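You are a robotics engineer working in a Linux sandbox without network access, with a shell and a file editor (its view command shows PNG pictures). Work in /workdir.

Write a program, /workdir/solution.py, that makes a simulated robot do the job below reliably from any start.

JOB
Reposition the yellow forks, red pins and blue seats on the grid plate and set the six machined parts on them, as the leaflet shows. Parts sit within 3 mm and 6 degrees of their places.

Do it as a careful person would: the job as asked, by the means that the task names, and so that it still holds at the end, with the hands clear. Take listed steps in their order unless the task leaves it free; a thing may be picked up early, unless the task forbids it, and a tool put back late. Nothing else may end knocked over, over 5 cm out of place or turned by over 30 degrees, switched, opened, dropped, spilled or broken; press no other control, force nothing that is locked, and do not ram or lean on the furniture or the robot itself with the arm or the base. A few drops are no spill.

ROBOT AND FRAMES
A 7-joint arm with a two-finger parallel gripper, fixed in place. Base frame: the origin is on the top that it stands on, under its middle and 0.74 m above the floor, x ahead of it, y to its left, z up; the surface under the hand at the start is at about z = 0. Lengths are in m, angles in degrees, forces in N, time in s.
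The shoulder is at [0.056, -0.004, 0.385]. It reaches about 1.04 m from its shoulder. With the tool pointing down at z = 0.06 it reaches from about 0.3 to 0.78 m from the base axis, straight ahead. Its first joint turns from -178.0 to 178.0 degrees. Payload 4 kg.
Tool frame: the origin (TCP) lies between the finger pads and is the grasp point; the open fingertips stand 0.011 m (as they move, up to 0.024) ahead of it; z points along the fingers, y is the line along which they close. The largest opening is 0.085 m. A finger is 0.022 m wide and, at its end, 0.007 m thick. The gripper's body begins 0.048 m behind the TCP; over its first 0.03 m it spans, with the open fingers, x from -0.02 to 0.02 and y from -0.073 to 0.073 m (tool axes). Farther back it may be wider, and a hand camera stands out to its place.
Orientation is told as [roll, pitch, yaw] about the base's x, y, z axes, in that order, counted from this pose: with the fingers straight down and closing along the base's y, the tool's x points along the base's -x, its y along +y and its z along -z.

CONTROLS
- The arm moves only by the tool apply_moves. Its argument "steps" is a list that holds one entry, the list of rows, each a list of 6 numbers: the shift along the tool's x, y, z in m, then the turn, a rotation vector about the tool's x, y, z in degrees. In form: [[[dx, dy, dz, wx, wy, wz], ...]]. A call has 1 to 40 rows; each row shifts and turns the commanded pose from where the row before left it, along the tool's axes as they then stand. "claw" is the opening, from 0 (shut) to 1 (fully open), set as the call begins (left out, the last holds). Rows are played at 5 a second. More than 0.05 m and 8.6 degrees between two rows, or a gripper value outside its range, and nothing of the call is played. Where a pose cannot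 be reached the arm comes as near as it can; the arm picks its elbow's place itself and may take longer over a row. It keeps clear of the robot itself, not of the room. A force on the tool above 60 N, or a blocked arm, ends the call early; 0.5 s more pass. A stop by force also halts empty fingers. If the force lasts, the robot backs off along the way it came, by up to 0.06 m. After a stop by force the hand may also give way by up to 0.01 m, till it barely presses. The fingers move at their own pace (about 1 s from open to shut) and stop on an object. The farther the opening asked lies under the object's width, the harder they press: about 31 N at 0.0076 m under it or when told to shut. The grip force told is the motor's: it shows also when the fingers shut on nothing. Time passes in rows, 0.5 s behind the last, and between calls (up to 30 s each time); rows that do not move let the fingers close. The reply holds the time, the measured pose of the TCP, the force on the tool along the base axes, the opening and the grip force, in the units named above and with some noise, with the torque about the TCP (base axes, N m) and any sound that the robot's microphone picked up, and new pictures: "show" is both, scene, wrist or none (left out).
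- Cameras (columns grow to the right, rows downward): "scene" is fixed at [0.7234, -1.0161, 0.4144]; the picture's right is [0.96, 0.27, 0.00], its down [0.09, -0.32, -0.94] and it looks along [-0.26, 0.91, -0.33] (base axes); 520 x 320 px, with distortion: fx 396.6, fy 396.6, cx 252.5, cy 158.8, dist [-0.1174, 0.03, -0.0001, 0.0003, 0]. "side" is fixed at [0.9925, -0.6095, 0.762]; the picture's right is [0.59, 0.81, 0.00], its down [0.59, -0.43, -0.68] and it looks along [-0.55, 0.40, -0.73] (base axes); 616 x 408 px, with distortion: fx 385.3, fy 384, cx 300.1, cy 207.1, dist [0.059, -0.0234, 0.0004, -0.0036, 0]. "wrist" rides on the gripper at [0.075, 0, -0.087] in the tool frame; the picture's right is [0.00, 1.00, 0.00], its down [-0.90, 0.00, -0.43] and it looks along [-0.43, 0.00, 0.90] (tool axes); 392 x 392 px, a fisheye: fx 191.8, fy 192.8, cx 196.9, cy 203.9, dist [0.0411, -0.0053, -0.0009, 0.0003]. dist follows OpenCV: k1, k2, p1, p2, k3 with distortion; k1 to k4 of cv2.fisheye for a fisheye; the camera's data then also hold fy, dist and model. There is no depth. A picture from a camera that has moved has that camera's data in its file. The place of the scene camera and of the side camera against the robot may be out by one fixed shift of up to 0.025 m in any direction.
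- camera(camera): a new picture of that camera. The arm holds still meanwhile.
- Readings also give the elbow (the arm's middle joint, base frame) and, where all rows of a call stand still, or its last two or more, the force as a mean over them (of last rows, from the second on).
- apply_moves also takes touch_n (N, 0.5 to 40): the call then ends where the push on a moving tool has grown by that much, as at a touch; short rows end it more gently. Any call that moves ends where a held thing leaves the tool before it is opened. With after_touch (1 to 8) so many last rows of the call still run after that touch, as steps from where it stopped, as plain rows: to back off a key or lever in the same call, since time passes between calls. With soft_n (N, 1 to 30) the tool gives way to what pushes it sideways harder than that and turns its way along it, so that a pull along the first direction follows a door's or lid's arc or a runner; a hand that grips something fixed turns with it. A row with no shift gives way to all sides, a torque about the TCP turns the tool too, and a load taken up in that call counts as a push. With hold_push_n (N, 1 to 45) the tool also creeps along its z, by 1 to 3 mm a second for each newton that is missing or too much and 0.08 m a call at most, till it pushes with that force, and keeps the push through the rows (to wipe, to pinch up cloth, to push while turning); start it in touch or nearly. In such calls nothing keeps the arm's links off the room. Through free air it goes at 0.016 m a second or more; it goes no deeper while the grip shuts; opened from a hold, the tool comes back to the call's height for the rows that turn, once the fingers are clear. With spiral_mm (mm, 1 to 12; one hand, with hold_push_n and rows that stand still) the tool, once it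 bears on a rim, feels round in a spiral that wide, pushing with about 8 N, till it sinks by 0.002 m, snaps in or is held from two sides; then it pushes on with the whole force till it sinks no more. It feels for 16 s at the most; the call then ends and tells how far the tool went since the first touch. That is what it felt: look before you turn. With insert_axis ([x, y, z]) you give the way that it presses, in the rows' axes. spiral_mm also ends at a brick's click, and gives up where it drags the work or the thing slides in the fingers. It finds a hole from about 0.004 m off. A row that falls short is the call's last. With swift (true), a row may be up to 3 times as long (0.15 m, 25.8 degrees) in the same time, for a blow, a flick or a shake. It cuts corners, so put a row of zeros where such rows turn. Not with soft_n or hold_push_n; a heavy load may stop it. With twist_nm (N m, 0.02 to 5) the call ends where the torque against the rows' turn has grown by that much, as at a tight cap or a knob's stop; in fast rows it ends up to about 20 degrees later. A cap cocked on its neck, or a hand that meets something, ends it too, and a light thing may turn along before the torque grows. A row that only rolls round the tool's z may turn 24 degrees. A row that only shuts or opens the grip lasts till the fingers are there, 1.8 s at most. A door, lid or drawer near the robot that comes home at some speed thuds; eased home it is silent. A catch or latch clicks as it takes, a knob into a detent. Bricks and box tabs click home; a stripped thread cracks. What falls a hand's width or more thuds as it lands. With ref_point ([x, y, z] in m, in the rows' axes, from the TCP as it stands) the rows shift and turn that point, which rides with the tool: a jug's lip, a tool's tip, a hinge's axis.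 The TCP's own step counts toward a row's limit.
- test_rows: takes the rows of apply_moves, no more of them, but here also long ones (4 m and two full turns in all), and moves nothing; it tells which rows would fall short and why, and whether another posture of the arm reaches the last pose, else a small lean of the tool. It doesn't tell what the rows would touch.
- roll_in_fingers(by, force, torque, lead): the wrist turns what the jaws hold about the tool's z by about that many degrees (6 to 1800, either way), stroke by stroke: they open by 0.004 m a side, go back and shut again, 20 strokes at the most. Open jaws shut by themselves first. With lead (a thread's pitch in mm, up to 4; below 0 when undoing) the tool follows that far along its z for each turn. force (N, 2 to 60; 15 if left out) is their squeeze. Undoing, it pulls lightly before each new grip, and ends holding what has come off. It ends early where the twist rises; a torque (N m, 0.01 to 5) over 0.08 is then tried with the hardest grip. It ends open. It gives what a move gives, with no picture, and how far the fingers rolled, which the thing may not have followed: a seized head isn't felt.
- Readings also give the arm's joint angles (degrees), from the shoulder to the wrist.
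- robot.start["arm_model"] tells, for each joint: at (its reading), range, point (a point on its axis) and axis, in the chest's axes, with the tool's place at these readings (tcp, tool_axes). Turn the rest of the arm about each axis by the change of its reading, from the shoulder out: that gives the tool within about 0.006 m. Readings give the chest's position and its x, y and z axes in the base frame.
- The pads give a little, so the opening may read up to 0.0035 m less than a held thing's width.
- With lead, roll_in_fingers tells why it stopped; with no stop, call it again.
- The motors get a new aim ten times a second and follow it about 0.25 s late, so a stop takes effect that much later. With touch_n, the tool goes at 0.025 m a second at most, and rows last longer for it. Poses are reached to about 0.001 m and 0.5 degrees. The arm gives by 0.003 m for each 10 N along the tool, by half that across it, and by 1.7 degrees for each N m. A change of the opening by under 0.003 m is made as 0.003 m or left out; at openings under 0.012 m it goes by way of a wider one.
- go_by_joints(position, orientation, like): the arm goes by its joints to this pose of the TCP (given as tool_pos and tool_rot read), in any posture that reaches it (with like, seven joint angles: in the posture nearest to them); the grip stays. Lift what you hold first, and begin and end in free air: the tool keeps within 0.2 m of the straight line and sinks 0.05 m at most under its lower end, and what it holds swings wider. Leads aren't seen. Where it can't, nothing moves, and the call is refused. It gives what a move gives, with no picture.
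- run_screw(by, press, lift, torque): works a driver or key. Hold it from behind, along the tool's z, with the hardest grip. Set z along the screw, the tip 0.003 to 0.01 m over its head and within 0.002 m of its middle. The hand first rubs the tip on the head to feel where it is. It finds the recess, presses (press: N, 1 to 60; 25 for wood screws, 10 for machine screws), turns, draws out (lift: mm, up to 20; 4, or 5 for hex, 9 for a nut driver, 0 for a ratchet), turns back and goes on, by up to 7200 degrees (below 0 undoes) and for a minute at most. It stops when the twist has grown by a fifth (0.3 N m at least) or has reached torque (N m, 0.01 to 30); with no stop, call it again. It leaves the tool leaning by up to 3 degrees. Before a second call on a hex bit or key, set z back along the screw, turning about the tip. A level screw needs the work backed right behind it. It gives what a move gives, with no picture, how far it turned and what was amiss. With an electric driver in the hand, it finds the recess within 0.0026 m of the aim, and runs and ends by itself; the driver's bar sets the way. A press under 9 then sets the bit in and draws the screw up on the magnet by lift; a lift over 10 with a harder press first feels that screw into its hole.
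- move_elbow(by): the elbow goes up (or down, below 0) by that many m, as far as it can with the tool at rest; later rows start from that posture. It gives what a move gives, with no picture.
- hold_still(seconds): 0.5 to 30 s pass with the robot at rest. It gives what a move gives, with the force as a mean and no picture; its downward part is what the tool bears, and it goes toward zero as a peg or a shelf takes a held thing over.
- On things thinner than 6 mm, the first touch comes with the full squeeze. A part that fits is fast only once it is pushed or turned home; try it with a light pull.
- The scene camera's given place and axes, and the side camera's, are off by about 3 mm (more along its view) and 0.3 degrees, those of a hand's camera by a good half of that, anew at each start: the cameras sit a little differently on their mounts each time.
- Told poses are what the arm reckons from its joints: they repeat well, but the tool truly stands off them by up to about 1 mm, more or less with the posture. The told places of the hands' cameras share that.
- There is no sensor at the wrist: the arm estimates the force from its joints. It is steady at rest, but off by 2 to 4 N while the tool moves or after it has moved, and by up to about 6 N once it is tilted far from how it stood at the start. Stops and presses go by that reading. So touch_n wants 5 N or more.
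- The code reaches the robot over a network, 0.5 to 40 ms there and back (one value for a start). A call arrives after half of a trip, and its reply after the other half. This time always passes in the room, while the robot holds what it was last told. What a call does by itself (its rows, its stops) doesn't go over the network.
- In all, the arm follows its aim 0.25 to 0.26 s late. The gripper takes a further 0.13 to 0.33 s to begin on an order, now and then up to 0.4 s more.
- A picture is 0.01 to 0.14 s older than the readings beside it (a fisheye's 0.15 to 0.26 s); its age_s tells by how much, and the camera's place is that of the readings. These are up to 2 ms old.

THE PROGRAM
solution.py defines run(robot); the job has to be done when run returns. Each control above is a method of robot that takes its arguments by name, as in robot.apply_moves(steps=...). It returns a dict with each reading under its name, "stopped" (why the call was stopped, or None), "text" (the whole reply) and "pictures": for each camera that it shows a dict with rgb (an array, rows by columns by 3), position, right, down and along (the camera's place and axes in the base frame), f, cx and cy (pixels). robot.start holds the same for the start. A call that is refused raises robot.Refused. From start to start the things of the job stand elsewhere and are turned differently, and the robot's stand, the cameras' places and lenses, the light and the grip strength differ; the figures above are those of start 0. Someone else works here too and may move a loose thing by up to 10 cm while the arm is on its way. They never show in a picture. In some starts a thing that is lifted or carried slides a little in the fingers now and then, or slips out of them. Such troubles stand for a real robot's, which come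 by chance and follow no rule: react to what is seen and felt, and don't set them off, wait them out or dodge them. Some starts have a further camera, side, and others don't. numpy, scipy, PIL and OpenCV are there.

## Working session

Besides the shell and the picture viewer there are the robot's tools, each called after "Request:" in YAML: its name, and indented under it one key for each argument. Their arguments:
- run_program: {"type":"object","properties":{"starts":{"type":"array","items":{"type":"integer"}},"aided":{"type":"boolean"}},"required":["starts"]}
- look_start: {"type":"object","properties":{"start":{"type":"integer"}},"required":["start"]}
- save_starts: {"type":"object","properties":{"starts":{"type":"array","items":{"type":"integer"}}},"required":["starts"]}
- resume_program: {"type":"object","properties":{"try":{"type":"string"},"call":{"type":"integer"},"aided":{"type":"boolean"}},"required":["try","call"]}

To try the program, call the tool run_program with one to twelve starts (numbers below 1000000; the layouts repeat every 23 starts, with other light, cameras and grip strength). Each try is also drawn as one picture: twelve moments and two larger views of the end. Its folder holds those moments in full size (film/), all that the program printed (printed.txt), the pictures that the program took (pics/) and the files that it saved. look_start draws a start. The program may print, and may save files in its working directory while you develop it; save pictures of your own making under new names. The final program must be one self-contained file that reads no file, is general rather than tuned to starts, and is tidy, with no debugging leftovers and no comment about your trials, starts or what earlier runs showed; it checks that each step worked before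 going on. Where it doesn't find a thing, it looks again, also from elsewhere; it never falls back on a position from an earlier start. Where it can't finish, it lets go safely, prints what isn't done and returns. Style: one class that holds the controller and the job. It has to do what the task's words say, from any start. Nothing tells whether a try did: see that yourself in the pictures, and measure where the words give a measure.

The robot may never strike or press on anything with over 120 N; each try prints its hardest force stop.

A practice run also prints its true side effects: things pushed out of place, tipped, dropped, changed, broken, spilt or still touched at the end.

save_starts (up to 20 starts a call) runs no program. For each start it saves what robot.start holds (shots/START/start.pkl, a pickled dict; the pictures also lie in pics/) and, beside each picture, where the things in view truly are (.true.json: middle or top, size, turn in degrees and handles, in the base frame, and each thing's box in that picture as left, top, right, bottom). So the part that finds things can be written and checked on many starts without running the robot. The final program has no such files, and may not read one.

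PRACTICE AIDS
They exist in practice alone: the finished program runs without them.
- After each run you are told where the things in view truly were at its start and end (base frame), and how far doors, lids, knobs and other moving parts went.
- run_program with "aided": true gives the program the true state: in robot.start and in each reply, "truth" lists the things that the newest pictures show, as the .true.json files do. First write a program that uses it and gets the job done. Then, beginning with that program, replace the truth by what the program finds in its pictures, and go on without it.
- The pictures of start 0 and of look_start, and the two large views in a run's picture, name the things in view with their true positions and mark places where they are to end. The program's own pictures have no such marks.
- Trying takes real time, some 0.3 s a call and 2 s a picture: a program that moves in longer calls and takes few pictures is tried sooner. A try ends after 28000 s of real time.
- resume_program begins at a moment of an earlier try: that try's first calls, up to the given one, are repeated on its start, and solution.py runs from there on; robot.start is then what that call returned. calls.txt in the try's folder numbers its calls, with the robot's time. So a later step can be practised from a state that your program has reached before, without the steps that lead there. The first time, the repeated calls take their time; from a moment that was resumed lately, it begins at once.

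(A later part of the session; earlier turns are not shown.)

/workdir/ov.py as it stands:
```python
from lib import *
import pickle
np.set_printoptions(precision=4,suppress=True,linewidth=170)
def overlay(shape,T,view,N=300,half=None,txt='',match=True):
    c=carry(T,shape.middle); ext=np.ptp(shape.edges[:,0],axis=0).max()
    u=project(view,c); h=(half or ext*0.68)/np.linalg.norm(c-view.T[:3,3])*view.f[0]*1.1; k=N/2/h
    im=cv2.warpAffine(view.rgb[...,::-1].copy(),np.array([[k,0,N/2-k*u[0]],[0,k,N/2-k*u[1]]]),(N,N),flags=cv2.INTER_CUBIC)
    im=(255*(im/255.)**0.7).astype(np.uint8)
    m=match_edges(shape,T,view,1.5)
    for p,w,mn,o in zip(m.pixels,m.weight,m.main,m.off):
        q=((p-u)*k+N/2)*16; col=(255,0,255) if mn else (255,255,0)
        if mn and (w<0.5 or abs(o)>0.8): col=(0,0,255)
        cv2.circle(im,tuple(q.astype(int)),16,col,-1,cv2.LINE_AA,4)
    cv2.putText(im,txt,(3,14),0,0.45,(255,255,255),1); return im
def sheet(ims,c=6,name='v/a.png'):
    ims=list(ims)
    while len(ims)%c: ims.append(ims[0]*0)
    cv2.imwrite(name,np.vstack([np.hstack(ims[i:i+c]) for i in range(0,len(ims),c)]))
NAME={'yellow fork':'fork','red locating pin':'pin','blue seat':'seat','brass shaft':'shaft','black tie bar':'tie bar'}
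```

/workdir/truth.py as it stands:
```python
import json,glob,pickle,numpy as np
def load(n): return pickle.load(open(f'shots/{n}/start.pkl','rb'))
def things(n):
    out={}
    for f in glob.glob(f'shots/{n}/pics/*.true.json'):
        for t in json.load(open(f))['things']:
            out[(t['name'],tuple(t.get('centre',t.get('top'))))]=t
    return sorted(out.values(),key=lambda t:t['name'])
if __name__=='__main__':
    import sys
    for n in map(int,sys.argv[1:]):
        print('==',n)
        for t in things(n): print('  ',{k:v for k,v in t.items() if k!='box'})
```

```bash
cd /workdir && cat src/l_job.py; cat t92.py; cat t91.py; cat t90.py
```

```text
    # -- planning

    def sits(self, thing, place, slack=1.0):
        """Whether the thing is on the place."""
        if thing.kind != place.kind:
            return False
        goals = self.plate @ place.on_plate @ symmetries(thing.kind)
        off = carry(goals, thing.shape.middle) - carry(thing.T, thing.shape.middle)
        if thing.kind in (*ROUND, "shaft"):
            axis = 0 if thing.kind == "shaft" else 2
            turned = angle_between(goals[:, :3, axis], thing.T[:3, axis])
        else:
            turned = twist(goals, thing.T)
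        return bool(np.any((np.linalg.norm(off, axis=1) < 2.4 * MM * slack) & (turned < 4.5 * slack)))

    def is_placed(self, thing):
        return any(self.sits(thing, place) for place in self.places)

    def has_rolled(self, thing):
        """Whether the thing is the shaft, in its forks, with no flat lying level."""
        return thing.kind == "shaft" and self.is_placed(thing) and \
            angle_between(up_in("shaft", 0, 0), thing.T[2, :3]).min() > 5.3

    def filled(self, place):
        return any(self.sits(thing, place) for thing in self.things)

    def stations(self, thing, places, room, without=()):
        """The stations at those of the places that no stray thing covers."""
        strays = [carry(t.T, t.shape.skin) for t in self.things
                  if not any(t is other for other in (thing, *without)) and not self.is_placed(t)]
        strays = np.concatenate(strays or [np.full((1, 3), 9.0)]) @ [1, 1j, 0]
        stations = []
        for place in places:
            T = place.T if place.on_plate is None else self.plate @ place.on_plate
            near = strays[abs(strays - T[:2, 3] @ [1, 1j]) < 0.1]
            if abs(near[:, None] - carry(T, thing.shape.skin) @ [1, 1j, 0]).min(initial=1) > 4 * MM:
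                stations.append(make_station(thing, T, room, self.bans))
                stations[-1].place = place
        return stations

    def stopovers(self, thing, room, keep_off=()):
        """Free holes and places on the bench where the thing can be left for a while."""
        holes = []
        for place in hole_places(thing.kind):
            at = carry(self.plate @ place.on_plate, thing.shape.skin)
            if room.transit[map_cells(at)].max() < PLATE_TOP + MARGINS[3] + MM:
                holes.append((abs(np.linalg.norm(at.mean(0)[:2]) - 0.48), place, at.mean(0)))
        holes = [place for _, place, at in sorted(holes, key=lambda h: h[0])
                 if all(np.linalg.norm(at - point) > 0.11 for point in keep_off)]
        ways = [way for lie, way in zip(LYING[thing.kind], thing.shape.ways) if lie in STABLE[thing.kind]]
        bench = [Record(on_plate=None, T=shifted(T, spot)) for spot in free_spots(room, self.plate, 3, keep_off)
                 for way in ways for T in way.T[::3]]
        return holes[:30 if thing.kind == "fork" else 6] + bench

    def plan(self, thing, places, regrip=2 * REGRIP_COST, without=()):
        """The cost and the first move of the best way for a thing to one of the places.

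        Stopovers are considered if the direct way costs more than regrip.
        """
        room = self.room([thing, *without])
        start = make_station(thing, thing.T, room, self.bans, self.tool)
        ends = self.stations(thing, places, room, without)
        way = cheapest_way(thing, start, [], ends)
        if way[0] > regrip and ends and np.isfinite(start.best).any():
            stops = self.stations(thing, self.stopovers(thing, room), room, without)
            way = min(way, cheapest_way(thing, start, stops, ends), key=lambda w: w[0])
        return way

    def plan_with_grasp(self, move):
        """A move that suits the way in which the held thing now sits, or None."""
        hold = inverse(self.grasp)[None]
        grips = Record(hold=hold, heads=hold, width=np.array([move.width]), cost=np.zeros(1), family=np.zeros(1, int))
        thing = Record(kind=self.held.kind, shape=Record(**{**vars(self.held.shape), "grips": grips}))
        room = self.room()
        for places in ([move.place], self.stopovers(thing, room)):
            ends = self.stations(thing, places, room, [self.held])
            new = cheapest_way(thing, in_the_hand(self.tool @ self.grasp), [], ends)[1]
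            if new is not None:
                return new
        return None

    def blockers(self, thing, places):
        """Stray things without which there would be a way for the thing."""
        points = [carry(thing.T, thing.shape.middle)] + [(self.plate @ place.on_plate)[:3, 3] for place in places]
        gaps = [(min(np.linalg.norm(carry(t.T, t.shape.skin) - point, axis=1).min() for point in points), t)
                for t in self.things if t is not thing and not self.is_placed(t)]
        near = [t for gap, t in sorted(gaps, key=lambda g: g[0]) if gap < 0.17]
        if not near or self.plan(thing, places, without=near)[1] is None:
            return []
        for other in near[::-1]:
            fewer = [t for t in near if t is not other]
            if self.plan(thing, places, without=fewer)[1] is not None:
                near = fewer
        return near

    # -- handling

    def hover(self, thing, move):
        """Goes to just short of a grip and looks.  Tells whether the thing and its neighbours are still there."""
        try:
            self.travel(move.pick @ pose(p=-BACK_OFF * Z), claw=move.opening / MAX_OPENING)
        except Trouble:
            self.bans.append(move.pick)
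            raise
        view = self.picture()
        if not self.confirm(thing, view):
            if self.times_lost(thing) > 1:
                self.bans.append(move.pick)
            return False
        gone = self.review([view])
        if gone:
            self.search(carry(gone[0].T, gone[0].shape.middle), [view])
        return not gone

    def pick(self, thing, move):
        """Grips the thing from the pose over it and lifts it clear."""
        near = move.pick @ pose(p=-14 * MM * Z)
        self.glide([move.pick @ pose(p=-BACK_OFF * Z), near], step=0.012, claw=move.opening / MAX_OPENING)
        self.glide([move.pick], step=0.005, touch_n=10)
        tool = self.tool
        if self.is_at(move.pick, 3.5 * MM, 3):
            self.open_to(0)
        if not -4.5 * MM < self.opening - move.width < 3 * MM:
            self.bans.append(move.pick)
            self.withdraw(move.opening)
            self.find_anew(thing)
            raise Trouble(f"the grip on the {thing.kind} failed")
        off = carry(inverse(move.pick), tool[:3, 3]) * [1, 0, 1]
        self.held, self.picked = thing, tool
        self.grasp = self.gripped = inverse(move.hold @ pose(p=off))
        self.glide([shifted(self.tool, 18 * MM * Z)], step=0.01)
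        rise = np.concatenate([carry(shifted(self.tool, h * Z), self.load_points()) for h in (0.02, 0.04, 0.06, 0.09)])
        if stand_distance(rise).min() < 6 * MM:
            self.glide([self.tool @ pose(p=-BACK_OFF * Z)], step=0.015)

    def withdraw(self, opening):
        """Opens the fingers and draws them back."""
        if self.held is not None:
            self.held.T, self.held = self.tool @ self.grasp, None
        self.open_to(opening)
        self.glide([self.tool @ pose(p=-BACK_OFF * Z)], step=0.02, rest=SETTLE)

    def measure_grasp(self, view, trust):
        """Sees how the thing sits in the fingers.

        It counts as sitting as it was gripped unless the picture says otherwise;
        the more trust there is, the plainer the picture has to show a turn.
        """
        shape, axes, pivot = self.held.shape, self.tool[:3, :3], self.tool @ pose(p=10 * MM * Z)
        gripped, last, turned = self.tool @ self.gripped, self.tool @ self.grasp, axes @ self.picked[:3, :3].T
        downs = [-Z] + [-turned[:, 2]] * bool(turned[2, 2] < 0.8)
        slides = [0 * Z] + [far * MM * down for far in (5, 10, 16) for down in downs]
        starts = [shifted(pivot @ pose(turn(Y, angle)) @ inverse(pivot) @ last, slide)
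                  for angle in (0, -12, 12, -25, 25) for slide in slides]
        fits = [fit_pose(shape, gripped, [view], (1.5, 1.5, 0.6, 0.7, 0.7, 1), turned, 4)]
        fits += [fit_pose(shape, start, [view], (4, 0.7, 4, 2, 6, 2), axes, 6) for start in starts]
        trust *= soft(fits[0][1], 0.3, 0.2)
        ends = [ends_agree(shape, T, [view]) if self.held.kind in ROUND else 0 for T, _ in fits]
        merits = [quality + ends[k] / 3 - trust * min(twist(T, gripped) / 55, 0.3) - 0.1 * (k > 0)
                  for k, (T, quality) in enumerate(fits)]
        T, quality = fits[np.argmax(merits)]
        if quality > 0.3:
            self.grasp = inverse(self.tool) @ T

    def aim(self, move, plate):
        """The tool's pose that sets the held thing on its place."""
        goal = plate @ inverse(self.plate) @ move.goal
        if self.held.kind in (*ROUND, "shaft"):
            axis, play = (X, 0.1) if self.held.kind == "shaft" else (Z, 20)
            spins = pose(turn(axis, np.arange(-play, play, 0.25)))
            goal = goal @ spins[np.argmin(twist(goal @ spins, self.tool @ self.grasp))]
        return goal @ inverse(self.grasp)

    def push_home(self, home, depth):
        """Slides the held thing down onto its place.  Tells whether it got there."""
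        press = MM if self.held.kind == "shaft" else 3.5 * MM
        self.glide([shifted(home, (depth + 3 * MM) * Z)], step=0.01)
        self.glide([shifted(home, (depth - 2 * MM) * Z), shifted(home, -press * Z)], step=0.003, touch_n=15)
        if self.tool[2, 3] - home[2, 3] > 3 * MM:
            self.note(self.robot.apply_moves(steps=[[[0.0] * 6] * 5], hold_push_n=10, spiral_mm=4,
                                             insert_axis=(-self.tool[2, :3]).tolist()))
        return self.tool[2, 3] - home[2, 3] < 3 * MM

    def lower(self, goal):
        """Takes the held thing to the bench, feels for it and lets go."""
        self.travel(shifted(goal, 0.015 * Z))
        self.glide([shifted(goal, -0.035 * Z)], step=0.004, touch_n=10)
        self.grasp = inverse(self.tool) @ shifted(self.tool @ self.grasp, (goal - self.tool)[2, 3] * Z)
        self.glide([shifted(self.tool, MM * Z)])
        self.withdraw(self.opening + ROOM_TO_OPEN)

    def put(self, move):
        """Carries the held thing to its place, sets it there and lets go."""
        planned, home, trust = self.grasp, move.goal @ inverse(self.grasp), 1.0
        for _ in range(7):
            if move.place.on_plate is None:
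                return self.lower(home)
            over = (move.place.depth + 19 * MM) * Z
            if self.is_at(shifted(home, over), 0.04, 25):
                self.glide([raised(self.tool, home[2, 3] + over[2]), shifted(home, over)], step=0.01, rest=SETTLE)
            else:
                self.travel(shifted(home, over))
            view = self.picture()
            self.measure_grasp(view, trust)
            middle = self.held.shape.middle
            slid = np.linalg.norm(carry(planned, middle) - carry(self.grasp, middle))
            if slid > 4 * MM or twist(planned, self.grasp) > 8:
                planned, move = self.grasp, self.plan_with_grasp(move)
                if move is None:
                    break
                home = move.goal @ inverse(self.grasp)
                continue
            home = self.aim(move, plate_as_seen(view, self.plate))
            if self.is_at(shifted(home, over), 5 * MM, 5):
                if self.push_home(home, move.place.depth):
                    self.glide([shifted(self.tool, MM * Z)])
                    return self.withdraw(move.width + ROOM_TO_OPEN)
                trust /= 3
        raise Trouble(f"the {self.held.kind} did not go onto its place")

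    def set_down(self):
        """Lowers the held thing onto a free spot of the bench; it may hang lower in the fingers than it was gripped."""
        self.grasp = inverse(self.tool) @ shifted(self.tool @ self.grasp, -0.02 * Z)
        for spot in free_spots(self.room(), self.plate, 3):
            for R in (self.tool[:3, :3], turn(Z, heading(spot) - heading(self.tool[:3, 3])) @ self.tool[:3, :3],
                      turn(Z, heading(spot) + 90) @ DOWN):
                at = self.load_points() @ R.T
                goal = pose(R, spot - at[np.argmin(at[:, 2])])
                if np.isfinite(postures(goal)[1]).any():
                    return self.lower(goal)
        raise Trouble("no free spot was found on the bench")

    def recover(self):
        """After a mishap: empties the hand, and finds what it held."""
        thing, self.reading = self.held, self.robot.hold_still(seconds=1.0)
        if self.opening > 2.5 * MM:
            self.glide([shifted(self.tool, 0.03 * Z)], step=0.015)
            self.set_down()
            self.confirm(thing, self.picture())
        else:
            self.held, spot = None, self.tool[:3, 3]
            self.forget(thing)
            above = shifted(self.tool, max(0.03, 0.13 - spot[2]) * Z)
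            if not self.glide([above], step=0.02):
                self.glide([above], step=0.02)
            self.open_to(MAX_OPENING)
            self.search(spot)

    def drag(self, thing):
        """Draws a thing that can't be gripped toward more room, with the fingertips on its back."""
        tool, by = plan_drag(thing, self.room([thing]), self.plate)
        if tool is None:
            raise Trouble(f"no grip was found for the {thing.kind}")
        self.open_to(0)
        self.travel(shifted(tool, 0.015 * Z))
        self.glide([shifted(tool, -4 * MM * Z)], step=0.003, touch_n=6)
        self.glide([shifted(self.tool, by)], step=0.004, hold_push_n=6, insert_axis=(-self.tool[2, :3]).tolist())
        self.glide([shifted(self.tool, 0.05 * Z)], step=0.02)
        self.open_to(MAX_OPENING)

    # -- the job

    def bring(self, thing, places):
        """Makes the first move of the thing's way to one of the places.  Tells whether there is a way."""
        if thing.lead < 0.3 and self.times_lost(thing) < 2:
            view = self.look_at(carry(thing.T, thing.shape.middle), 0.17)
            if view is not None and not self.confirm(thing, view):
                return True
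        for looks in range(5):
            move = self.plan(thing, places, REGRIP_COST * (2 if thing is not self.last else 5))[1]
            if move is None:
                return False
            if not (looks and self.is_at(move.pick @ pose(p=-BACK_OFF * Z), 15 * MM, 16)):
                planned = thing.T
                if not self.hover(thing, move):
                    break
                if looks < 2 or mean_shift(thing.shape, planned, thing.T) > 2.5 * MM:
                    continue
            self.pick(thing, move)
            self.bans.append(move.goal @ move.hold)
            self.put(move)
            self.bans, self.last, thing.felt_home = [], thing, self.is_placed(thing)
            self.confirm(thing, self.squared(self.picture()))
            break
        return True

    def make_way(self, thing, places):
        """Where no grip suits: looks more closely; after that, moves what is in the way or drags the thing free."""
        middle = carry(thing.T, thing.shape.middle)
        if np.linalg.norm(self.studied - middle) < 8 * MM:
            busy = [middle] + [(self.plate @ place.on_plate)[:3, 3] for place in self.places]
            blockers = self.blockers(thing, places)
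            if any(self.bring(other, self.stopovers(other, self.room([other]), busy)) for other in blockers):
                return
            thing = (blockers + [thing])[0]
            self.drag(thing)
        self.studied, self.bans = middle, []
        self.find_anew(thing)

    def advance(self, spare, places):
        """Does the next thing toward getting one of the spare things onto one of the places."""
        costs = np.array([self.plan(thing, places, np.inf)[0] for thing in spare])
        # Awkward things go first, while the plate is still empty round their places.
        order = np.argsort(np.where(costs < 2 * REGRIP_COST, -costs, -np.inf))
        order = sorted(order, key=lambda k: spare[k] is not self.last)
        if not any(self.bring(spare[k], places) for k in order):
            self.make_way(spare[order[0]], places)

    def open_places(self):
        """The unfilled places of the first step that isn't done."""
        unfilled = ([p for p in step if not self.filled(p)] for step in self.steps)
        return next((places for places in unfilled if places), [])

    def fill_places(self):
        """Works through the steps in their order; a mishap is put right before going on."""
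        tries = collections.Counter()
        while places := self.open_places():
            kind = places[0].kind
            tries[kind, len(places)] += 1
            if tries[kind, len(places)] > 24:
                raise Trouble(f"the {kind} would not go on")
            spare = [t for t in self.things if t.kind == kind and not self.is_placed(t)]
            rolled = next(filter(self.has_rolled, self.things), None)
            try:
                if self.held:
                    self.recover()
                elif rolled and tries["rolled"] < 3:
                    tries["rolled"] += 1
                    self.bring(rolled, [place for place in self.places if place.kind == rolled.kind])
                elif spare:
                    self.advance(spare, places)
                elif not self.comb_bench(kind):
                    break
            except Exception as trouble:
                print(f"Trying again: {trouble}.")
        if places:
            raise Trouble(f"a {places[0].kind} is nowhere to be seen")

    def inspect(self):
        """Looks once more at the machined parts; each can only lie right if what bears it does."""
        views = [self.look_at(carry(self.plate, [x, y, 0.02]), 0.22) for x, y in ((-0.09, -0.01), (0.12, 0.05))]
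        views = [self.squared(view) for view in views if view is not None]
        for thing in [t for t in self.things if t.kind not in PEGGED]:
            middle = carry(thing.T, thing.shape.middle)
            near = self.clear_views(thing, views)
            if not near or not self.is_placed(fit := self.refit(thing, near[:1])) or fit.quality < 0.45:
                view = self.look_at(middle, 0.17, unlike=near)
                if view is not None:
                    self.confirm(thing, self.squared(view))

    def leave(self):
        """Lets go of whatever is in the hand and lifts the hand clear."""
        for _ in range(3):
            try:
                if self.held:
                    self.recover()
                return self.glide([raised(self.tool, 0.2)], claw=1.0)
            except (Trouble, self.robot.Refused) as trouble:
                print(f"While letting go: {trouble}.")

    def do_job(self):
        try:
            self.take_stock()
            for _ in range(3):
                self.fill_places()
                self.inspect()
                if not self.open_places():
                    break
        except Exception as trouble:
            print(f"Stopping: {trouble}.")
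        self.leave()
        undone = [f"{p.kind} at {'-'.join(p.holes)}" for p in self.places if not self.filled(p)]
        print(f"Not done: {', '.join(undone)}." if undone else "All is in place.")
from lg import *
import lib
np.set_printoptions(precision=2,suppress=True)
d=openlog('046_start457877'); sh=make_shapes()['pin']
e=[e for e in d['log'] if e['tag']=='confirm' and e['n']==78][0]; v=vw(d,e)
of=lib.fitted
ims=[]
def spy(kind,shape,T,views,*a,**k):
    f=of(kind,shape,T,views,*a,**k); print('   fitted from',carry(T,[0,0,0.0206])*1e3,T[:3,2],'->',carry(f.T,[0,0,0.0206])*1e3,f.T[:3,2],'q %.2f m %.2f steel %.2f'%(f.quality,f.merit,steel_seen(f,v)))
    c=np.array([0.518,0.39,0.012]); p=project(v,c); r=0.04/np.linalg.norm(v.T[:3,3]-c)*192; M=np.array([[105/r,0,105-p[0]*105/r],[0,105/r,105-p[1]*105/r]])
    im=cv2.warpAffine(np.ascontiguousarray(v.rgb[...,::-1]),M,(210,210),flags=cv2.INTER_CUBIC)
    for q in project(v,carry(f.T,shape.edges[visible_edges(shape,f.T,v)[0],0])): cv2.circle(im,tuple(np.round(M@[*q,1]).astype(int)),1,(0,255,0),-1)
    ims.append(im); return f
lib.fitted=spy
b=lib.fitted_either_way('pin',sh,e['T'],[v],6,[],0.77); print('best',b.T[:3,2],b.merit,b.lead)
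for f in lib.candidates('pin',sh,[v],carry(e['T'],sh.middle)*[1,1,0],d['plate'],[]): print('rival',f.T[:3,2],f.merit,f.lead)
cv2.imwrite('v/a.png',np.hstack(ims[:6]))
from t86 import *
np.set_printoptions(precision=2,suppress=True)
run='045_start457877'; j,vs=setup(run)
def raw(n,w):
    v=make_view(load(f'runs/{run}/pics/{n:03d}_wrist.png'),j.mount); v.tool=v.told@inverse(TOOLCAM); v.opening=w
    classify(v,j.white); weigh(v,j.plate,j.leaflet); return v
t0=min([t for t in j.things if t.kind=='pin'],key=lambda t:np.linalg.norm(t.T[:2,3]-[0.299,-0.073]))
for n in (79,84,98,101,110): 
    T=raw(n,0.04).tool; print(n,T[:3,3],'z',T[:3,2],'x',T[:3,0])
T0,l0=t0.T,t0.lead
for flip in (0,1):
  for w in (0.03,0.045):
    t=t0; t.T,t.lead=(turned_round(t.shape,T0) if flip else T0),l0; out=[]
    for n in (79,84,98,101):
        v=raw(n,w)
        if n==98:
            pick=raw(84,w).tool; t.T=v.tool@inverse(pick)@t.T; v=j.squared(v)
        f=j.refit(t,[v],anew=True); t.T,t.lead=f.T,f.lead
        out.append('%d %s q%.2f lead %.2f'%(n,f.T[:2,2],f.quality,f.lead))
    print(flip,w,' | '.join(out))
from t86 import *
np.set_printoptions(precision=1,suppress=True)
run='045_start457877'; j,vs=setup(run)
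t=min([t for t in j.things if t.kind=='pin'],key=lambda t:np.linalg.norm(t.T[:2,3]-[0.299,-0.073]))
print('survey',t.T[:3,3]*1e3,t.T[:3,2],t.lead)
ims=[]
def crop(v,Ts,n):
    c=carry(Ts[0],t.shape.middle); d=np.linalg.norm(v.T[:3,3]-c)
    p=project(v,c); r=0.035/d*192; M=np.array([[140/r,0,140-p[0]*140/r],[0,140/r,140-p[1]*140/r]])
    im=cv2.warpAffine(np.ascontiguousarray(v.rgb[...,::-1]),M,(280,280),flags=cv2.INTER_CUBIC); cv2.putText(im,str(n),(2,12),0,0.45,(0,255,255),1)
    for T,col in zip(Ts,((0,255,0),(255,255,0))):
        keep=visible_edges(t.shape,T,v)[0]
        for q in project(v,carry(T,t.shape.edges[keep,0])): cv2.circle(im,tuple(np.round(M@[*q,1]).astype(int)),1,col,-1)
    ims.append(im)
for n in (79,84,98,101):
    v=pic(j,run,n,0.05)
    if n==98:
        spot=colour_spots([v],'red',np.array([0.54,0.37,0]),0.04)[0]; t=max(candidates('pin',t.shape,[v],spot,j.plate,[]),key=lambda f:f.merit); t.lead=0
    a=fitted('pin',t.shape,t.T,[v],6); b=fitted('pin',t.shape,turned_round(t.shape,a.T),[v],6)
    print(n,'axis',a.T[:3,2],'q %.2f %.2f merit %.2f %.2f steel %.2f %.2f'%(a.quality,b.quality,a.merit,b.merit,steel_seen(a,v),steel_seen(b,v)),end=' ')
    f=j.refit(t,[v],anew=True); t.T,t.lead=f.T,f.lead; print('->',f.T[:3,2],'%.2f'%f.lead); crop(v,[a.T,b.T],n)
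cv2.imwrite('v/a.png',np.hstack(ims))
```

```bash
cd /workdir && grep -n "pin" src/b_shapes.py src/a_head.py src/h_plan.py | head -50; cat runs/046_start457877/printed.txt | head -150 | cut -c1-200
```

```text
src/b_shapes.py:112:        "pin": make_shape([prism(disc(11.85), "z", 13, 28.2, "red"), prism(disc(4.9, sides=16), "z", 0.3, 13, "metal"),
src/h_plan.py:9:         "pin": [(Y, 23.7, (0, 0, 20.6), Z, 7.4, 0, 0)] + [(s * Z, 46.5, (0, 0, 23.5), X, 2, 2, 3) for s in (1, -1)],
src/h_plan.py:217:         [("pin", hole, 0, -13, 13) for hole in ("A1", "B1", "C1", "D2")],
src/h_plan.py:231:    """Every place in the plate's holes that a fork, a pin or a seat could take."""
Not done: seat at E4, seat at F3, seat at G4, pillow block at A1-B1, tie bar at C1-D2, shaft at A3-C4, brass bush at E4, steel bush at F3, nylon bush at G4.
```

```bash
cd /workdir && sed -n 1,140p src/b_shapes.py; cat t86.py; cat lg.py
```

```text
# ---------------------------------------------------------------- the things
# A thing is a few prisms, in mm, standing upright on the origin, x along it.

def rectangle(x0, x1, y0, y1):
    return np.array([[x0, y0], [x1, y0], [x1, y1], [x0, y1]], float)


def arc(x, y, radius, start, end, count):
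    a = np.radians(np.linspace(start, end, count))
    return np.stack([x + radius * np.cos(a), y + radius * np.sin(a)], 1)


def disc(radius, x=0, y=0, sides=36):
    return arc(x, y, radius, 0, 360, sides + 1)[:-1]


def prism(outline, axis, low, high, colour):
    frame = {"x": [Y, Z, X], "y": [X, Z, Y], "z": [X, Y, Z]}[axis]
    return Record(outline=outline * MM, frame=np.array(frame), low=low * MM, high=high * MM, colour=colour)


def prism_distance(part, points):
    """Signed distance from the points to a prism."""
    step, size = 0.25 * MM, 800
    mask = np.zeros((size, size), np.uint8)
    cv2.fillPoly(mask, [np.round((part.outline / step + size / 2) * 16).astype(np.int32)], 1, shift=4)
    flat = (cv2.distanceTransform(1 - mask, cv2.DIST_L2, 5) - cv2.distanceTransform(mask, cv2.DIST_L2, 5)) * step
    local = points @ part.frame.T
    across = sample(flat, local[..., :2] / step + size / 2, 0.1)
    along = np.maximum(part.low - local[..., 2], local[..., 2] - part.high)
    return np.maximum(across, along)


def prism_edges(part, spacing=2.5 * MM):
    """Points on a prism's edges: place, direction and the two faces' normals."""
    a, b = part.outline, np.roll(part.outline, -1, 0)
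    tangents = np.c_[unit(b - a), np.zeros(len(a))]
    normals = np.cross(tangents, Z)
    rows = []
    for k in range(len(a)):
        count = max(1, round(np.linalg.norm(b[k] - a[k]) / spacing))
        for s, (w, cap) in itertools.product((np.arange(count) + 0.5) / count, ((part.low, -Z), (part.high, Z))):
            rows.append([np.r_[a[k] + s * (b[k] - a[k]), w], tangents[k], normals[k], cap])
        count = max(1, round((part.high - part.low) / spacing))
        for s in (np.arange(count) + 0.5) / count:
            rows.append([np.r_[a[k], part.low + s * (part.high - part.low)], Z, normals[k - 1], normals[k]])
    return np.array(rows) @ part.frame


def make_shape(parts, bores=()):
    """Everything that is needed to see, grip and avoid a thing.

    bores are the mouths of its holes: middle (mm), outward normal, radius (mm).
    """
    edges, colours = [], []
    for part in parts:
        e = prism_edges(part)
        outside = e[:, 0] + unit(e[:, 2] + e[:, 3]) * 0.4 * MM
        free = np.ones(len(e), bool)
        for other in parts:
            if other is not part:
                free &= prism_distance(other, outside) > 0.45 * MM
        edges.append(e[free])
        colours += [part.colour] * free.sum()
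    for middle, normal, radius in bores:
        ring = turn(normal, np.arange(0, 360, 20)) @ unit(np.cross(normal, [1, 1, 1]))
        edges.append(np.stack([(middle + ring * radius) * MM, np.cross(normal, ring), -ring, ring * 0 + normal], 1))
        colours += ["bore"] * len(ring)
    edges = np.concatenate(edges)
    low = np.round(edges[:, 0].min(0), 3) - 3 * MM
    high = edges[:, 0].max(0) + 3.5 * MM
    cells = np.stack(np.meshgrid(*[np.arange(a, b, MM) for a, b in zip(low, high)], indexing="ij"), -1)
    each = np.stack([prism_distance(part, cells) for part in parts])
    field = each.min(0)
    skin = (field < 0) & (field > -1.2 * MM)
    main = parts[0].colour
    core = each[[part.colour == main for part in parts]].min(0)
    inner = cells[(core < -1.5 * MM) & (core > -3 * MM)]
    return Record(edges=edges, colours=np.array(colours), colour=main, low=low, field=field,
                  middle=(edges[:, 0].min(0) + edges[:, 0].max(0)) / 2,
                  sharp=np.sum(edges[:, 2] * edges[:, 3], 1) < 0.7,
                  skin=spread(np.r_[edges[:, 0], cells[skin]], 260), inner=spread(inner, 48),
                  bare=cells[skin & (core > 0.5 * MM)], solid=cells[skin])


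def spread(points, count):
    """Some of the points, as far apart from each other as can be."""
    chosen, gaps = [], np.linalg.norm(points - points.mean(0), axis=1)
    for k in range(count):
        chosen.append(points[np.argmax(gaps)])
        new = np.linalg.norm(points - chosen[-1], axis=1)
        gaps = np.minimum(gaps, new) if k else new
    return np.array(chosen)


def depth_in(shape, points):
    """How deep the points (in the thing's frame) lie inside it; below 0 outside."""
    index = np.clip(np.round((points - shape.low) / MM).astype(int), 0, np.array(shape.field.shape) - 1)
    return -shape.field[index[..., 0], index[..., 1], index[..., 2]]


def make_shapes():
    upright = np.r_[[[-34, 22.3], [34, 22.3]], arc(27.5, 68.5, 6.5, 0, 90, 5), [[12.5, 75], [9, 71.5]],
                    arc(0, 60, 9, 0, -180, 9), [[-9, 71.5], [-12.5, 75]], arc(-27.5, 68.5, 6.5, 90, 180, 5)]
    boss = np.r_[[[-18, 9.7], [18, 9.7]], arc(8, 34, 10, 0, 90, 4), arc(-8, 34, 10, 90, 180, 4)]
    shapes = {
        "fork": make_shape([prism(rectangle(-40, 40, -13.6, 22), "z", 13, 22.3, "yellow"),
                            prism(upright, "y", 8.3, 22, "yellow"),
                            prism(disc(4.7, -30, sides=16), "z", 0.5, 13, "metal"),
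                            prism(disc(4.7, 30, sides=16), "z", 0.5, 13, "metal")],
                           [((x, -1.7, 22.3), Z, 3.75) for x in (-30, 30)]),
        "pin": make_shape([prism(disc(11.85), "z", 13, 28.2, "red"), prism(disc(4.9, sides=16), "z", 0.3, 13, "metal"),
                           prism(disc(3.8, sides=16), "z", 28.2, 43, "metal"),
                           prism(disc(2, sides=8), "z", 43, 46.5, "metal")]),
        "seat": make_shape([prism(disc(18.9), "z", 12.7, 35.4, "blue"),
                            prism(disc(5.1, sides=16), "z", 0.3, 12.7, "metal")],
                           [((0, 0, 35.4), Z, 15.6)]),
        "shaft": make_shape([prism(disc(13.86, sides=6), "x", -35, 35, "brass"),
                             prism(disc(7.75, sides=24), "x", -59.6, -35, "brass"),
                             prism(disc(7.75, sides=24), "x", 35, 59.6, "brass")]),
        "pillow block": make_shape([prism(rectangle(-42, 42, -16, 16), "z", 0.3, 9.7, "metal"),
                                    prism(boss, "y", -16, 16, "metal")],
                                   [((x, 0, z), n, 4.6) for x in (-30, 30) for z, n in ((0.3, -Z), (9.7, Z))]
                                   + [((0, 16 * s, 26), s * Y, 8.5) for s in (-1, 1)]),
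        "tie bar": make_shape([prism(rectangle(-53.7, 53.7, -10.9, 10.9), "z", 0, 15, "black")],
                              [((x, 0, z), n, 4.5) for x in (-42.5, 42.5) for z, n in ((0, -Z), (15, Z))]),
    }
    for name, colour in (("brass bush", "brass"), ("steel bush", "metal"), ("nylon bush", "metal")):
        shapes[name] = make_shape([prism(disc(17), "z", 29.6, 38.6, colour), prism(disc(14), "z", 0, 29.6, colour)],
                                  [((0, 0, 38.6), Z, 6.9), ((0, 0, 0), -Z, 6.9)])
    for kind, shape in shapes.items():
        shape.ways, shape.leanings = (resting(kind, shape, lies) for lies in (LYING[kind], leanings(kind)))
        shape.grips, shape.shiny = make_grips(kind, shape), kind in ("steel bush", "pillow block")
    return shapes


from t81 import *
TOOLCAM=pose(np.array([[0,1,0],[-0.9,0,-0.43],[-0.43,0,0.9]]).T/[1,0.9974,0.9974],[0.075,0,-0.087])
class R:
    Refused=Exception
def setup(run):
    r=R(); w=load(f'runs/{run}/pics/000_wrist.png'); tool=make_view(w).told@inverse(TOOLCAM)
    r.start=dict(pictures=dict(wrist=w),tool_pos=tool[:3,3],tool_rot=Rotation.from_matrix(tool[:3,:3]@DOWN).as_euler('xyz',degrees=True),gripper_width=0.085)
    j=FixtureSetter(r); vs=survey_views(run)
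    for v in vs: v.tool=v.told@inverse(TOOLCAM); v.opening=0.085
    j.find_the_plate=lambda:None; j.survey=lambda:vs
    j.take_stock(); return j,vs
def pic(j,run,n,opening=0.085):
    v=make_view(load(f'runs/{run}/pics/{n:03d}_wrist.png'),j.mount); v.tool=v.told@inverse(TOOLCAM); v.opening=opening
    classify(v,j.white); weigh(v,j.plate,j.leaflet); return j.squared(v)
if __name__=='__main__':
    run='044_start1059'; j,vs=setup(run)
    print('leaflet',j.leaflet[:3,3],'missing',j.missing())
    for t in j.things: print(t.kind,np.round(carry(t.T,t.shape.middle),3),'%.2f'%t.quality)
    j.things=[j.as_placed(p) for p in j.places]
    for kind,ns,w in (('pillow block',(443,447,451),0.05),('shaft',(524,526,584,598),0.045),('steel bush',(695,699,703),0.05),('nylon bush',(784,788,792,797),0.05),('brass bush',(677,699),0.05)):
        t=[t for t in j.things if t.kind==kind][0]
        print(kind,['%.2f%s'%(f.quality,'P'*j.is_placed(f)) for f in (j.refit(t,[pic(j,run,n,w if k==0 else 0.085)]) for k,n in enumerate(ns))])
    t=[t for t in j.things if t.kind=='nylon bush'][0]
    print('absent nylon',['%.2f'%j.refit(t,[pic(j,run,n)]).quality for n in (602,617,621,699,703)])
    t=[t for t in j.things if t.kind=='steel bush'][0]
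    print('absent steel',['%.2f'%j.refit(t,[pic(j,run,n)]).quality for n in (602,617,621,677)])
from sv import *
def openlog(run):
    d=pickle.load(open(glob.glob(f'runs/{run}*/log.pkl')[0],'rb')); return d
def vw(d,e):
    v=Record(**e['view']); classify(v,d['white']); weigh(v,d['plate'],d['leaflet']); return v
def show(run,ns,N=300,c=4,fit=True):
    d=openlog(run); ims=[]
    for e in d['log']:
        if e['n'] in ns and e['tag']!='pic':
            v=vw(d,e); T=e['T']; q=0
            if fit and e['tag']=='confirm':
                f=fitted(e['kind'],SH[e['kind']],T,[v],6,[(SH[k],t) for k,t in e['others'] if np.linalg.norm((t-T)[:3,3])<0.12]); T,q=f.T,f.quality
            if fit and e['tag']=='grasp': T,q=fit_pose(SH[e['kind']],T,[v],(4,0.5,4,1.2,6,1.2),v.tool[:3,:3],6)
            ims.append(overlay(SH[e['kind']],T,v,N,txt='%d %s %.2f'%(e['n'],e['tag'],q)))
    sheet(ims,c)
if __name__=='__main__':
    import sys; show(sys.argv[1],list(map(int,sys.argv[2:])),400,3)
```

```bash
cd /workdir && cat src/e_fit.py; ls runs | tail -60; ls runs/046_start457877; cat src/x_dbg.py | head -80
```

```text
# ---------------------------------------------------------------- seeing things

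HORIZON = -0.12


def soft(value, edge, width):
    """0 well below the edge, 1 well above it."""
    return np.clip((value - edge) / width + 0.5, 0, 1)


def local_mean(values, weights, sigma):
    """At each pixel, the weighted mean of the values round it."""
    small = cv2.resize(np.dstack([values * weights, weights]).astype(np.float32), None, fx=0.25, fy=0.25,
                       interpolation=cv2.INTER_AREA)
    both = cv2.resize(cv2.GaussianBlur(small, (0, 0), sigma / 4) + 1e-3 * cv2.GaussianBlur(small, (0, 0), sigma),
                      values.shape[::-1])
    return both[..., 0] / (both[..., 1] + 1e-9)


def classify(view, white):
    """Adds to the view, for each colour, how much each pixel has of it."""
    view.image = view.rgb.astype(np.float32) / white.astype(np.float32)
    r, g, b = np.log(cv2.GaussianBlur(view.image, (0, 0), 0.6) + 4).transpose(2, 0, 1)
    red = soft(r - g, 0.45, 0.3) * soft(b - g, -0.35, 0.2)
    blue = soft(b - (r + g) / 2, 0.3, 0.25)
    yellow = soft((r + g) / 2 - b, 0.42, 0.25) * soft(r - g, -0.1, 0.1) * soft(g - b, 0.3, 0.2)
    dull = 1 - np.maximum(np.maximum(red, blue), yellow)
    green = g - (r + b) / 2
    bench = soft(green / np.clip(local_mean(green, (green > 0.06) * dull, 12), 0.08, 0.16), 0.55, 0.45) * dull
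    view.maps = {"red": red, "blue": blue, "yellow": yellow, "brass": yellow, "bench": bench,
                 "metal": dull - bench, "black": dull - bench}
    height, width = r.shape
    usable = in_sight(view, on_level(view, np.mgrid[1:width:3, 1:height:3].T, PLATE_TOP))
    view.usable = cv2.resize(cv2.erode(usable.astype(np.float32), np.ones((3, 3), np.uint8)), (width, height))


def hidden(shape, T, points, eye, beyond=False):
    """Whether the thing lies between the points and the eye (or anywhere on that line)."""
    steps = np.r_[np.arange(1.5, 20, 1.5), np.arange(20, 100, 3)] * MM
    local = carry(inverse(T), points)
    way = unit(carry(inverse(T), eye) - local)
    if beyond:
        steps = np.r_[steps, 0, -steps]
    else:
        local = local + way * np.maximum(np.sum((shape.middle - local) * way, 1, keepdims=True) - 0.062, 0)
    return depth_in(shape, local[:, None] + way[:, None] * steps[:, None]).max(1) > (0 if beyond else 0.8 * MM)


def mirrors_bench(shape, T, view):
    """Whether the thing is of polished steel and over the bench."""
    if not shape.shiny or view.plate is None:
        return False
    return np.any(abs(carry(inverse(view.plate) @ T, shape.middle)[:2]) > PLATE_HALF)


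def visible_edges(shape, T, view, others=()):
    """The edge points that the view should show, which way is out at each, and which of them are outline."""
    eye = view.T[:3, 3]
    points = carry(T, shape.edges[:, 0])
    way = unit(carry(inverse(T), eye) - shape.edges[:, 0])
    front = np.einsum("nkj,nj->nk", shape.edges[:, 2:], way)
    bore = shape.colours == "bore"
    rim = outline = ((front[:, 0] > 0) != (front[:, 1] > 0)) & ~bore
    outward = np.where(bore[:, None], shape.edges[:, 2], shape.edges[:, 2] + shape.edges[:, 3])
    mirrors = mirrors_bench(shape, T, view)
    if mirrors:
        # Over the bench, polished steel stands out only where it mirrors what is above it.
        grey = (front > 0) & (2 * front * (shape.edges[:, 2:] @ T[2, :3]) - (way @ T[2, :3])[:, None] > HORIZON)
        outline = (grey[:, 0] != grey[:, 1]) & ~bore
        across = (shape.edges[:, 3] - shape.edges[:, 2]) * np.where(grey[:, :1], 1, -1)
        outward = np.where((outline & ~rim)[:, None], across, outward)
    keep = np.nonzero(np.where(bore, front[:, 1] > 0.3, rim | outline | (front.min(1) > 0.15) & shape.sharp))[0]
    keep = keep[in_sight(view, points[keep])]
    if view.plate is not None:
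        to_plate = inverse(view.plate)
        keep = keep[~behind_box(carry(to_plate, eye), carry(to_plate, points[keep]), *PLATE_BOX)]
    for other, place in [(shape, T), *others]:
        keep = keep[~hidden(other, place, points[keep], eye)]
    points, outline = points[keep], outline[keep]
    out = unit(np.cross(shape.edges[keep, 1] @ T[:3, :3].T, points - eye))
    out *= np.sign(np.sum(out * (outward[keep] @ T[:3, :3].T), 1))[:, None]
    pixel = np.linalg.norm(points - eye, axis=1, keepdims=True) / view.f[0]
    for other, place in [(shape, T)] * (not mirrors) + list(others):
        if other.colour == shape.colour:
            outline &= ~hidden(other, place, points + out * np.maximum(2 * pixel, 1.5 * MM), eye, beyond=True)
    return keep, out, outline


def match_edges(shape, T, view, reach, others=()):
    """For each visible edge point, how far off (in pixels) the picture has that edge."""
    keep, out, outline = visible_edges(shape, T, view, others)
    points = carry(T, shape.edges[keep, 0])
    pixels = project(view, points)
    along = project(view, points + shape.edges[keep, 1] @ T[:3, :3].T * MM) - pixels
    normals = unit(along[:, ::-1] * [1, -1])
    normals *= np.sign(np.sum(normals * (project(view, points + out * MM) - pixels), 1))[:, None]
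    offsets = np.arange(-reach - 2, reach + 2.1, 0.5)
    line = pixels[:, None] + normals[:, None] * offsets[:, None]
    aside = unit(along)[:, None] * 0.7
    profile = (sample(view.image, line + aside) + sample(view.image, line - aside)) / 2
    if mirrors_bench(shape, T, view):
        curved = outline & ~shape.sharp[keep]
        profile[curved] = 100 * sample(view.maps["metal"], line[curved])[..., None]
    change = profile[:, 4:-2] - profile[:, 2:-4]
    brightness = profile.mean(2).mean(1, keepdims=True) + 40
    strength = np.linalg.norm(change, axis=2) / brightness
    blurred = np.minimum(0.7 * np.linalg.norm(profile[:, 6:] - profile[:, :-6], axis=2) / brightness, 2 * strength)
    gate = np.ones_like(strength)
    colours = shape.colours[keep]
    for colour in set(colours):
        rows = colours == colour
        if colour == "bore":
            gate[rows] = soft(-change[rows].sum(2), 0, 10) * 0.75 + 0.25
        else:
            rows &= outline
            has = sample(view.maps[colour], line[rows])
            least = 0.02 if colour in ("red", "blue", "yellow") else 0.4
            gate[rows] = np.maximum(has[:, :-6] - has[:, 6:], least)
    offsets = offsets[3:-3]
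    peak = (strength[:, 1:-1] >= strength[:, :-2]) & (strength[:, 1:-1] > strength[:, 2:])
    merit = peak * (np.maximum(strength, blurred).clip(0, 0.5) * gate)[:, 1:-1]
    best = np.argmax(merit * np.exp(-0.5 * (offsets[1:-1] / (0.7 * reach)) ** 2), 1)
    rows = np.arange(len(keep))
    a, b, c = (strength[rows, best + k] for k in range(3))
    off = offsets[best + 1] + 0.25 * (a - c) / np.minimum(a + c - 2 * b, -1e-6)
    main = outline | (colours == "bore")
    weight = soft(merit[rows, best], 0.07, 0.1) * np.where(main, 1, 0.3)
    return Record(points=points, pixels=pixels, normals=normals, off=np.clip(off, -reach, reach), weight=weight,
                  main=main)


def fit_pose(shape, T, views, loose, axes=np.eye(3), reach=6, around=None, others=()):
    """Moves the thing till its edges lie on the pictures'.

    loose tells how far it may well be from the pose around: three shifts (mm)
    and three turns (degrees) along the given axes.  Gives the pose and the
    share of its outline that was found.
    """
    around = T if around is None else around
    stiff = np.diag(1 / np.r_[np.array(loose[:3]) * MM, np.radians(loose[3:])]) @ np.kron(np.eye(2), axes.T)
    for span in [s for s in (9, 6, 6, 4, 4, 2.5, 2.5) if s <= reach] + [1.5, 1.5]:
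        middle = carry(T, shape.middle)
        rows, offs, weights, mains = [], [], [], []
        for view in views:
            m = match_edges(shape, T, view, span, others)
            slope = np.stack([np.sum((project(view, m.points + a * 1e-4) - m.pixels) * m.normals, 1) * 1e4
                              for a in (X, Y, Z)], 1)
            rows.append(np.c_[slope, np.cross(m.points - middle, slope)])
            offs.append(m.off), weights.append(m.weight), mains.append(m.main)
        A, off, weight, main = (np.concatenate(v) for v in (rows, offs, weights, mains))
        if main.sum() < 8:
            return T, 0.0
        gone = np.r_[middle - carry(around, shape.middle), rotation_vector(T[:3, :3] @ around[:3, :3].T)]
        step = np.zeros(6)
        for scale in (1.0, 0.5, 0.3):
            w = weight / (1 + ((off - A @ step) / (scale * span)) ** 2)
            step = np.linalg.solve(A.T @ (A * w[:, None]) + stiff.T @ stiff, A.T @ (w * off) - stiff.T @ stiff @ gone)
        T = pose(p=middle) @ small_pose(step) @ pose(p=-middle) @ T
    found = weight * np.exp(-0.5 * ((off - A @ step) / 0.6) ** 2)
    return T, float(found[main].mean())


def in_sight(view, points):
    """Whether the points fall within the picture, and neither hand nor stand hides them."""
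    pixels = project(view, points)
    height, width = view.rgb.shape[:2]
    inside = np.all((pixels > 4) & (pixels < [width - 5, height - 5]), -1)
    if view.fisheye:
        inside &= np.linalg.norm(pixels - view.c, axis=-1) < 1.04 * view.f[0]
    eye = view.T[:3, 3]
    for low, high in STAND_BOXES:
        inside &= ~behind_box(eye, points, low, high)
    if view.tool is not None:
        to_tool = inverse(view.tool)
        eye, points = carry(to_tool, eye), carry(to_tool, points)
        for low, high, _ in hand_boxes(view.opening + 2 * MM)[:9]:
            inside &= ~behind_box(eye, points, low - [MM, 0, 0], high + [MM, 0, MM])
    return inside


040_start1049
040_start1050
040_start1051
040_start1052
040_start1053
040_start1054
040_start1055
040_start2028
040_start2336
040_start2344
041_start1056
041_start1057
041_start137904
041_start250337
041_start361580
041_start472093
041_start48211
041_start583446
041_start694719
041_start705262
041_start816875
041_start927138
042_start115002
042_start138006
042_start161009
042_start184010
042_start207011
042_start460000
042_start483001
042_start506006
042_start529009
042_start552010
042_start69000
042_start92001
043_start483001
044_start1059
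044_start1060
044_start1061
044_start1062
044_start1063
044_start1064
044_start1065
044_start1066
044_start1067
044_start1068
044_start1082
044_start92001
045_start1059
045_start113179
045_start126147
045_start36127
045_start391060
045_start413114
045_start457877
045_start513009
045_start632880
045_start730730
045_start738635
045_start966021
046_start457877
calls.txt
dbg.txt
film
film.png
log.pkl
pics
printed.txt
solution.pycat: src/x_dbg.py: No such file or directory
```

```bash
cd /workdir && export OMP_NUM_THREADS=1 OPENBLAS_NUM_THREADS=1 && ls runs/*/log.pkl | wc -l && ls runs/*/log.pkl | sed 's/_start.*//' | sort | uniq -c && cat x_dbg.py | head -70; cat sv.py | head -30; cat build.py
```

```text
122
      1 runs/004
      1 runs/005
      1 runs/006
      1 runs/007
      1 runs/012
      1 runs/013
      2 runs/014
      4 runs/015
      1 runs/016
      6 runs/018
     12 runs/020
      8 runs/022
     12 runs/023
      1 runs/024
     12 runs/025
      6 runs/026
      2 runs/027
      3 runs/028
     10 runs/031
     12 runs/032
     12 runs/033
     12 runs/034
      1 runs/046
def run(robot):
    import pickle,time,traceback,sys
    np.set_printoptions(precision=1,suppress=True,linewidth=200)
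    LOG=[]; JL=[]; out=open('dbg.txt','w'); ST={}; DROP=0; SIDE=0; RNG=np.random.default_rng(int(abs(robot.start['tool_pos'][0])*1e4)+1)
    class Proxy:
        Refused=robot.Refused; start=robot.start; n=0
        def __getattr__(s,k):
            def f(**a):
                Proxy.n+=1
                if DROP and k=='apply_moves' and j.held is not None and ST.get('drop') is not None:
                    rows=a['steps'][0]; ST['drop']-=len(rows)
                    if ST['drop']<=0:
                        cut=len(rows)+ST['drop']; ST['drop']=None
                        if cut>0: Proxy.n+=1; robot.apply_moves(**dict(a,steps=[rows[:cut]]))
                        r=robot.apply_moves(steps=[[[0.0]*6]],claw=min(1,j.opening/0.085+0.12)); r=robot.apply_moves(steps=[[[0.0]*6]],claw=0.0); Proxy.n+=1
                        say('DROPPED',j.held.kind,np.array(r['tool_pos'])*1e3); return dict(r,stopped='the held thing left the tool')
                try: r=getattr(robot,k)(**a)
                except robot.Refused as e: say('REFUSED',k,str(e)[:30],j.joints,np.array(a.get('like',0))); raise
                if r.get('stopped') and 'as was asked' not in str(r['stopped']): say('STOP',k,str(r['stopped'])[:90])
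                if 'short' in r.get('text',''): say('SHORT',r['text'][:200].replace('\n',' '))
                if 'sound' in r.get('text',''): say('SOUND',[l for l in r['text'].split('\n') if 'sound' in l])
                if k=='go_by_joints' and abs(np.array(r['joint angles'])-a['like']).max()>8: say('POSTURE',np.array(r['joint angles']),np.array(a['like']))
                if 'joint angles' in r: JL.append((Proxy.n,k,a,r['joint angles'],r['tool_pos'],r['tool_rot'],r.get('stopped'),r.get('force')))
                if r.get('truth'): ST['truth']=r['truth']
                return r
            return f
    def say(*a): print('[%d t%.0f]'%(Proxy.n,j.reading['time_s']),*a,file=out,flush=True)
    def terr(kind,shape,T):
        c=carry(T,shape.middle); tt=[t for t in ST.get('truth',[]) if 'centre' in t and kind.split()[-1] in t['name']]
        if not tt: return ''
        t=min(tt,key=lambda t:np.linalg.norm(c-t['centre'])); return 'err %s tilt %.0f/%s'%((c-t['centre'])*1e3,angle_between(T[:3,2],Z),t.get('tilt'))
    def slim(view): return {a:b for a,b in vars(view).items() if a not in('maps','image','evidence','usable','level')}
    def keep(tag,kind,T,view,**k): LOG.append(dict(tag=tag,n=Proxy.n,kind=kind,T=T,view=slim(view),truth=ST.get('truth'),**k))
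    class J(FixtureSetter):
        def picture(s):
            v=FixtureSetter.picture(s); keep('pic',None,None,v,things=[(t.kind,t.T) for t in s.things]); return v
        def confirm(s,thing,view,*a,**k):
            T0=thing.T; f=s.refit(thing,[view],anew=not s.is_placed(thing)); keep('confirm',thing.kind,T0,view,others=[(t.kind,t.T) for t in s.things if t is not thing])
            say('confirm',thing.kind,'q %.2f moved %.1f %.1f'%(f.quality,np.linalg.norm(carry(f.T,thing.shape.middle)-carry(T0,thing.shape.middle))*1e3,twist(f.T,T0)),terr(thing.kind,thing.shape,f.T),'PLACED'*s.is_placed(f),'lead %.2f'%f.lead if f.lead<1 else '')
            return FixtureSetter.confirm(s,thing,view,*a,**k)
        def pick(s,thing,move):
            say('PICK',thing.kind,thing.T[:3,3]*1e3,'tilt %.0f w %.0f open %d ->'%(angle_between(move.pick[:3,2],-Z),move.width*1e3,move.opening*1e3),getattr(move.place,'holes','bench'),'tilt %.0f'%angle_between((move.goal@move.hold)[:3,2],-Z))
            ST['drop']=None; FixtureSetter.pick(s,thing,move)
            if DROP and RNG.random()<DROP: ST['drop']=int(RNG.integers(1,11))
        def measure_grasp(s,view,trust):
            g=s.grasp; keep('grasp',s.held.kind,s.tool@g,view,picked=s.picked,gripped=s.gripped); FixtureSetter.measure_grasp(s,view,trust); m=s.held.shape.middle
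            say('grasp w %.1f'%(s.opening*1e3),(carry(s.grasp,m)-carry(g,m))*1e3,np.degrees(rotation_vector(s.grasp[:3,:3]@g[:3,:3].T)),terr(s.held.kind,s.held.shape,s.tool@s.grasp))
        def push_home(s,home,depth):
            t=s.reading['time_s']; r=FixtureSetter.push_home(s,home,depth)
            say('push',r,'%.1fs'%(s.reading['time_s']-t),(s.tool-home)[:3,3]*1e3,'F',np.array(s.reading['force'])); return r
        def lower(s,goal):
            t=s.held; FixtureSetter.lower(s,goal); say('lowered',goal[:3,3]*1e3,(s.tool@pose(p=BACK_OFF*Z)-goal)[:3,3]*1e3)
        def search(s,*a,**k):
            say('SEARCH',s.missing()); FixtureSetter.search(s,*a,**k); say('searched; missing',s.missing())
        def recover(s,*a,**k):
            say('RECOVER',s.held and s.held.kind,s.opening); return FixtureSetter.recover(s,*a,**k)
        def drag(s,thing):
            say('DRAG',thing.kind,thing.T[:3,3]*1e3); FixtureSetter.drag(s,thing); say('dragged')
        def take_stock(s):
            FixtureSetter.take_stock(s)
            if SIDE and RNG.random()<SIDE:
                for _ in range(3):
                    bar=[t for t in s.things if t.kind=='tie bar'][0]
                    if abs(bar.T[2,1])>0.9: break
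                    say('HARNESS lays the bar on its side')
                    try: s.recover() if s.held else s.bring(bar,[Record(on_plate=None,T=shifted(T,spot)) for spot in free_spots(s.room([bar]),s.plate,3) for T in bar.shape.ways[1].T[::2]])
                    except Trouble as e: say('harness',e)
        def forget(s,thing):
            say('forget',thing.kind,thing.T[:3,3]*1e3); return FixtureSetter.forget(s,thing)
    import builtins; globals()['print']=lambda *a,**k:(builtins.print(*a,**k),k or builtins.print('***',*a,file=out,flush=True))
from ov import *
import glob,os
from truth import things as truth_things
def raw(n):
    pl,vs=pickle.load(open(glob.glob(f'runs/0[01][019]_start{n}/survey.pkl')[0],'rb'))
    return pl,[Record(**v) for v in vs]
def loadsv(n):
    f=f'cache/sv{n}.pkl'
    if not os.path.exists(f):
        pl,vs=raw(n)
        p=next((T for T in map(find_plate,vs) if T is not None),None)
        pl2,mount=calibrate(vs,pl if p is None else p)
        os.makedirs('cache',exist_ok=True); pickle.dump((pl2,mount,p is None),open(f,'wb'))
    pl,mount,miss=pickle.load(open(f,'rb')); _,vs=raw(n)
    for v in vs: v.T=v.told@mount
    return pl,vs,mount
SH=make_shapes()
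def prep(n):
    pl,vs,mount=loadsv(n); w=white_balance(vs,pl)
    for v in vs: classify(v,w)
    lf=find_leaflet(vs,pl)
    for v in vs: weigh(v,pl,lf)
    return pl,vs,lf
def tr(n): return [dict(t,kind=NAME.get(t['name'],t['name'])) for t in truth_things(n) if NAME.get(t['name'],t['name']) in COUNTS]
import glob,sys
src=''.join(open(f).read() for f in sorted(glob.glob('/workdir/src/*.py')))
open('/workdir/lib.py','w').write(src)
if len(sys.argv)>1:
    extra=open(sys.argv[1]).read() if sys.argv[1]!='final' else ''
    open('/workdir/solution.py','w').write(src.rstrip('\n')+'\n'+('\n\n'+extra if extra else ''))
```

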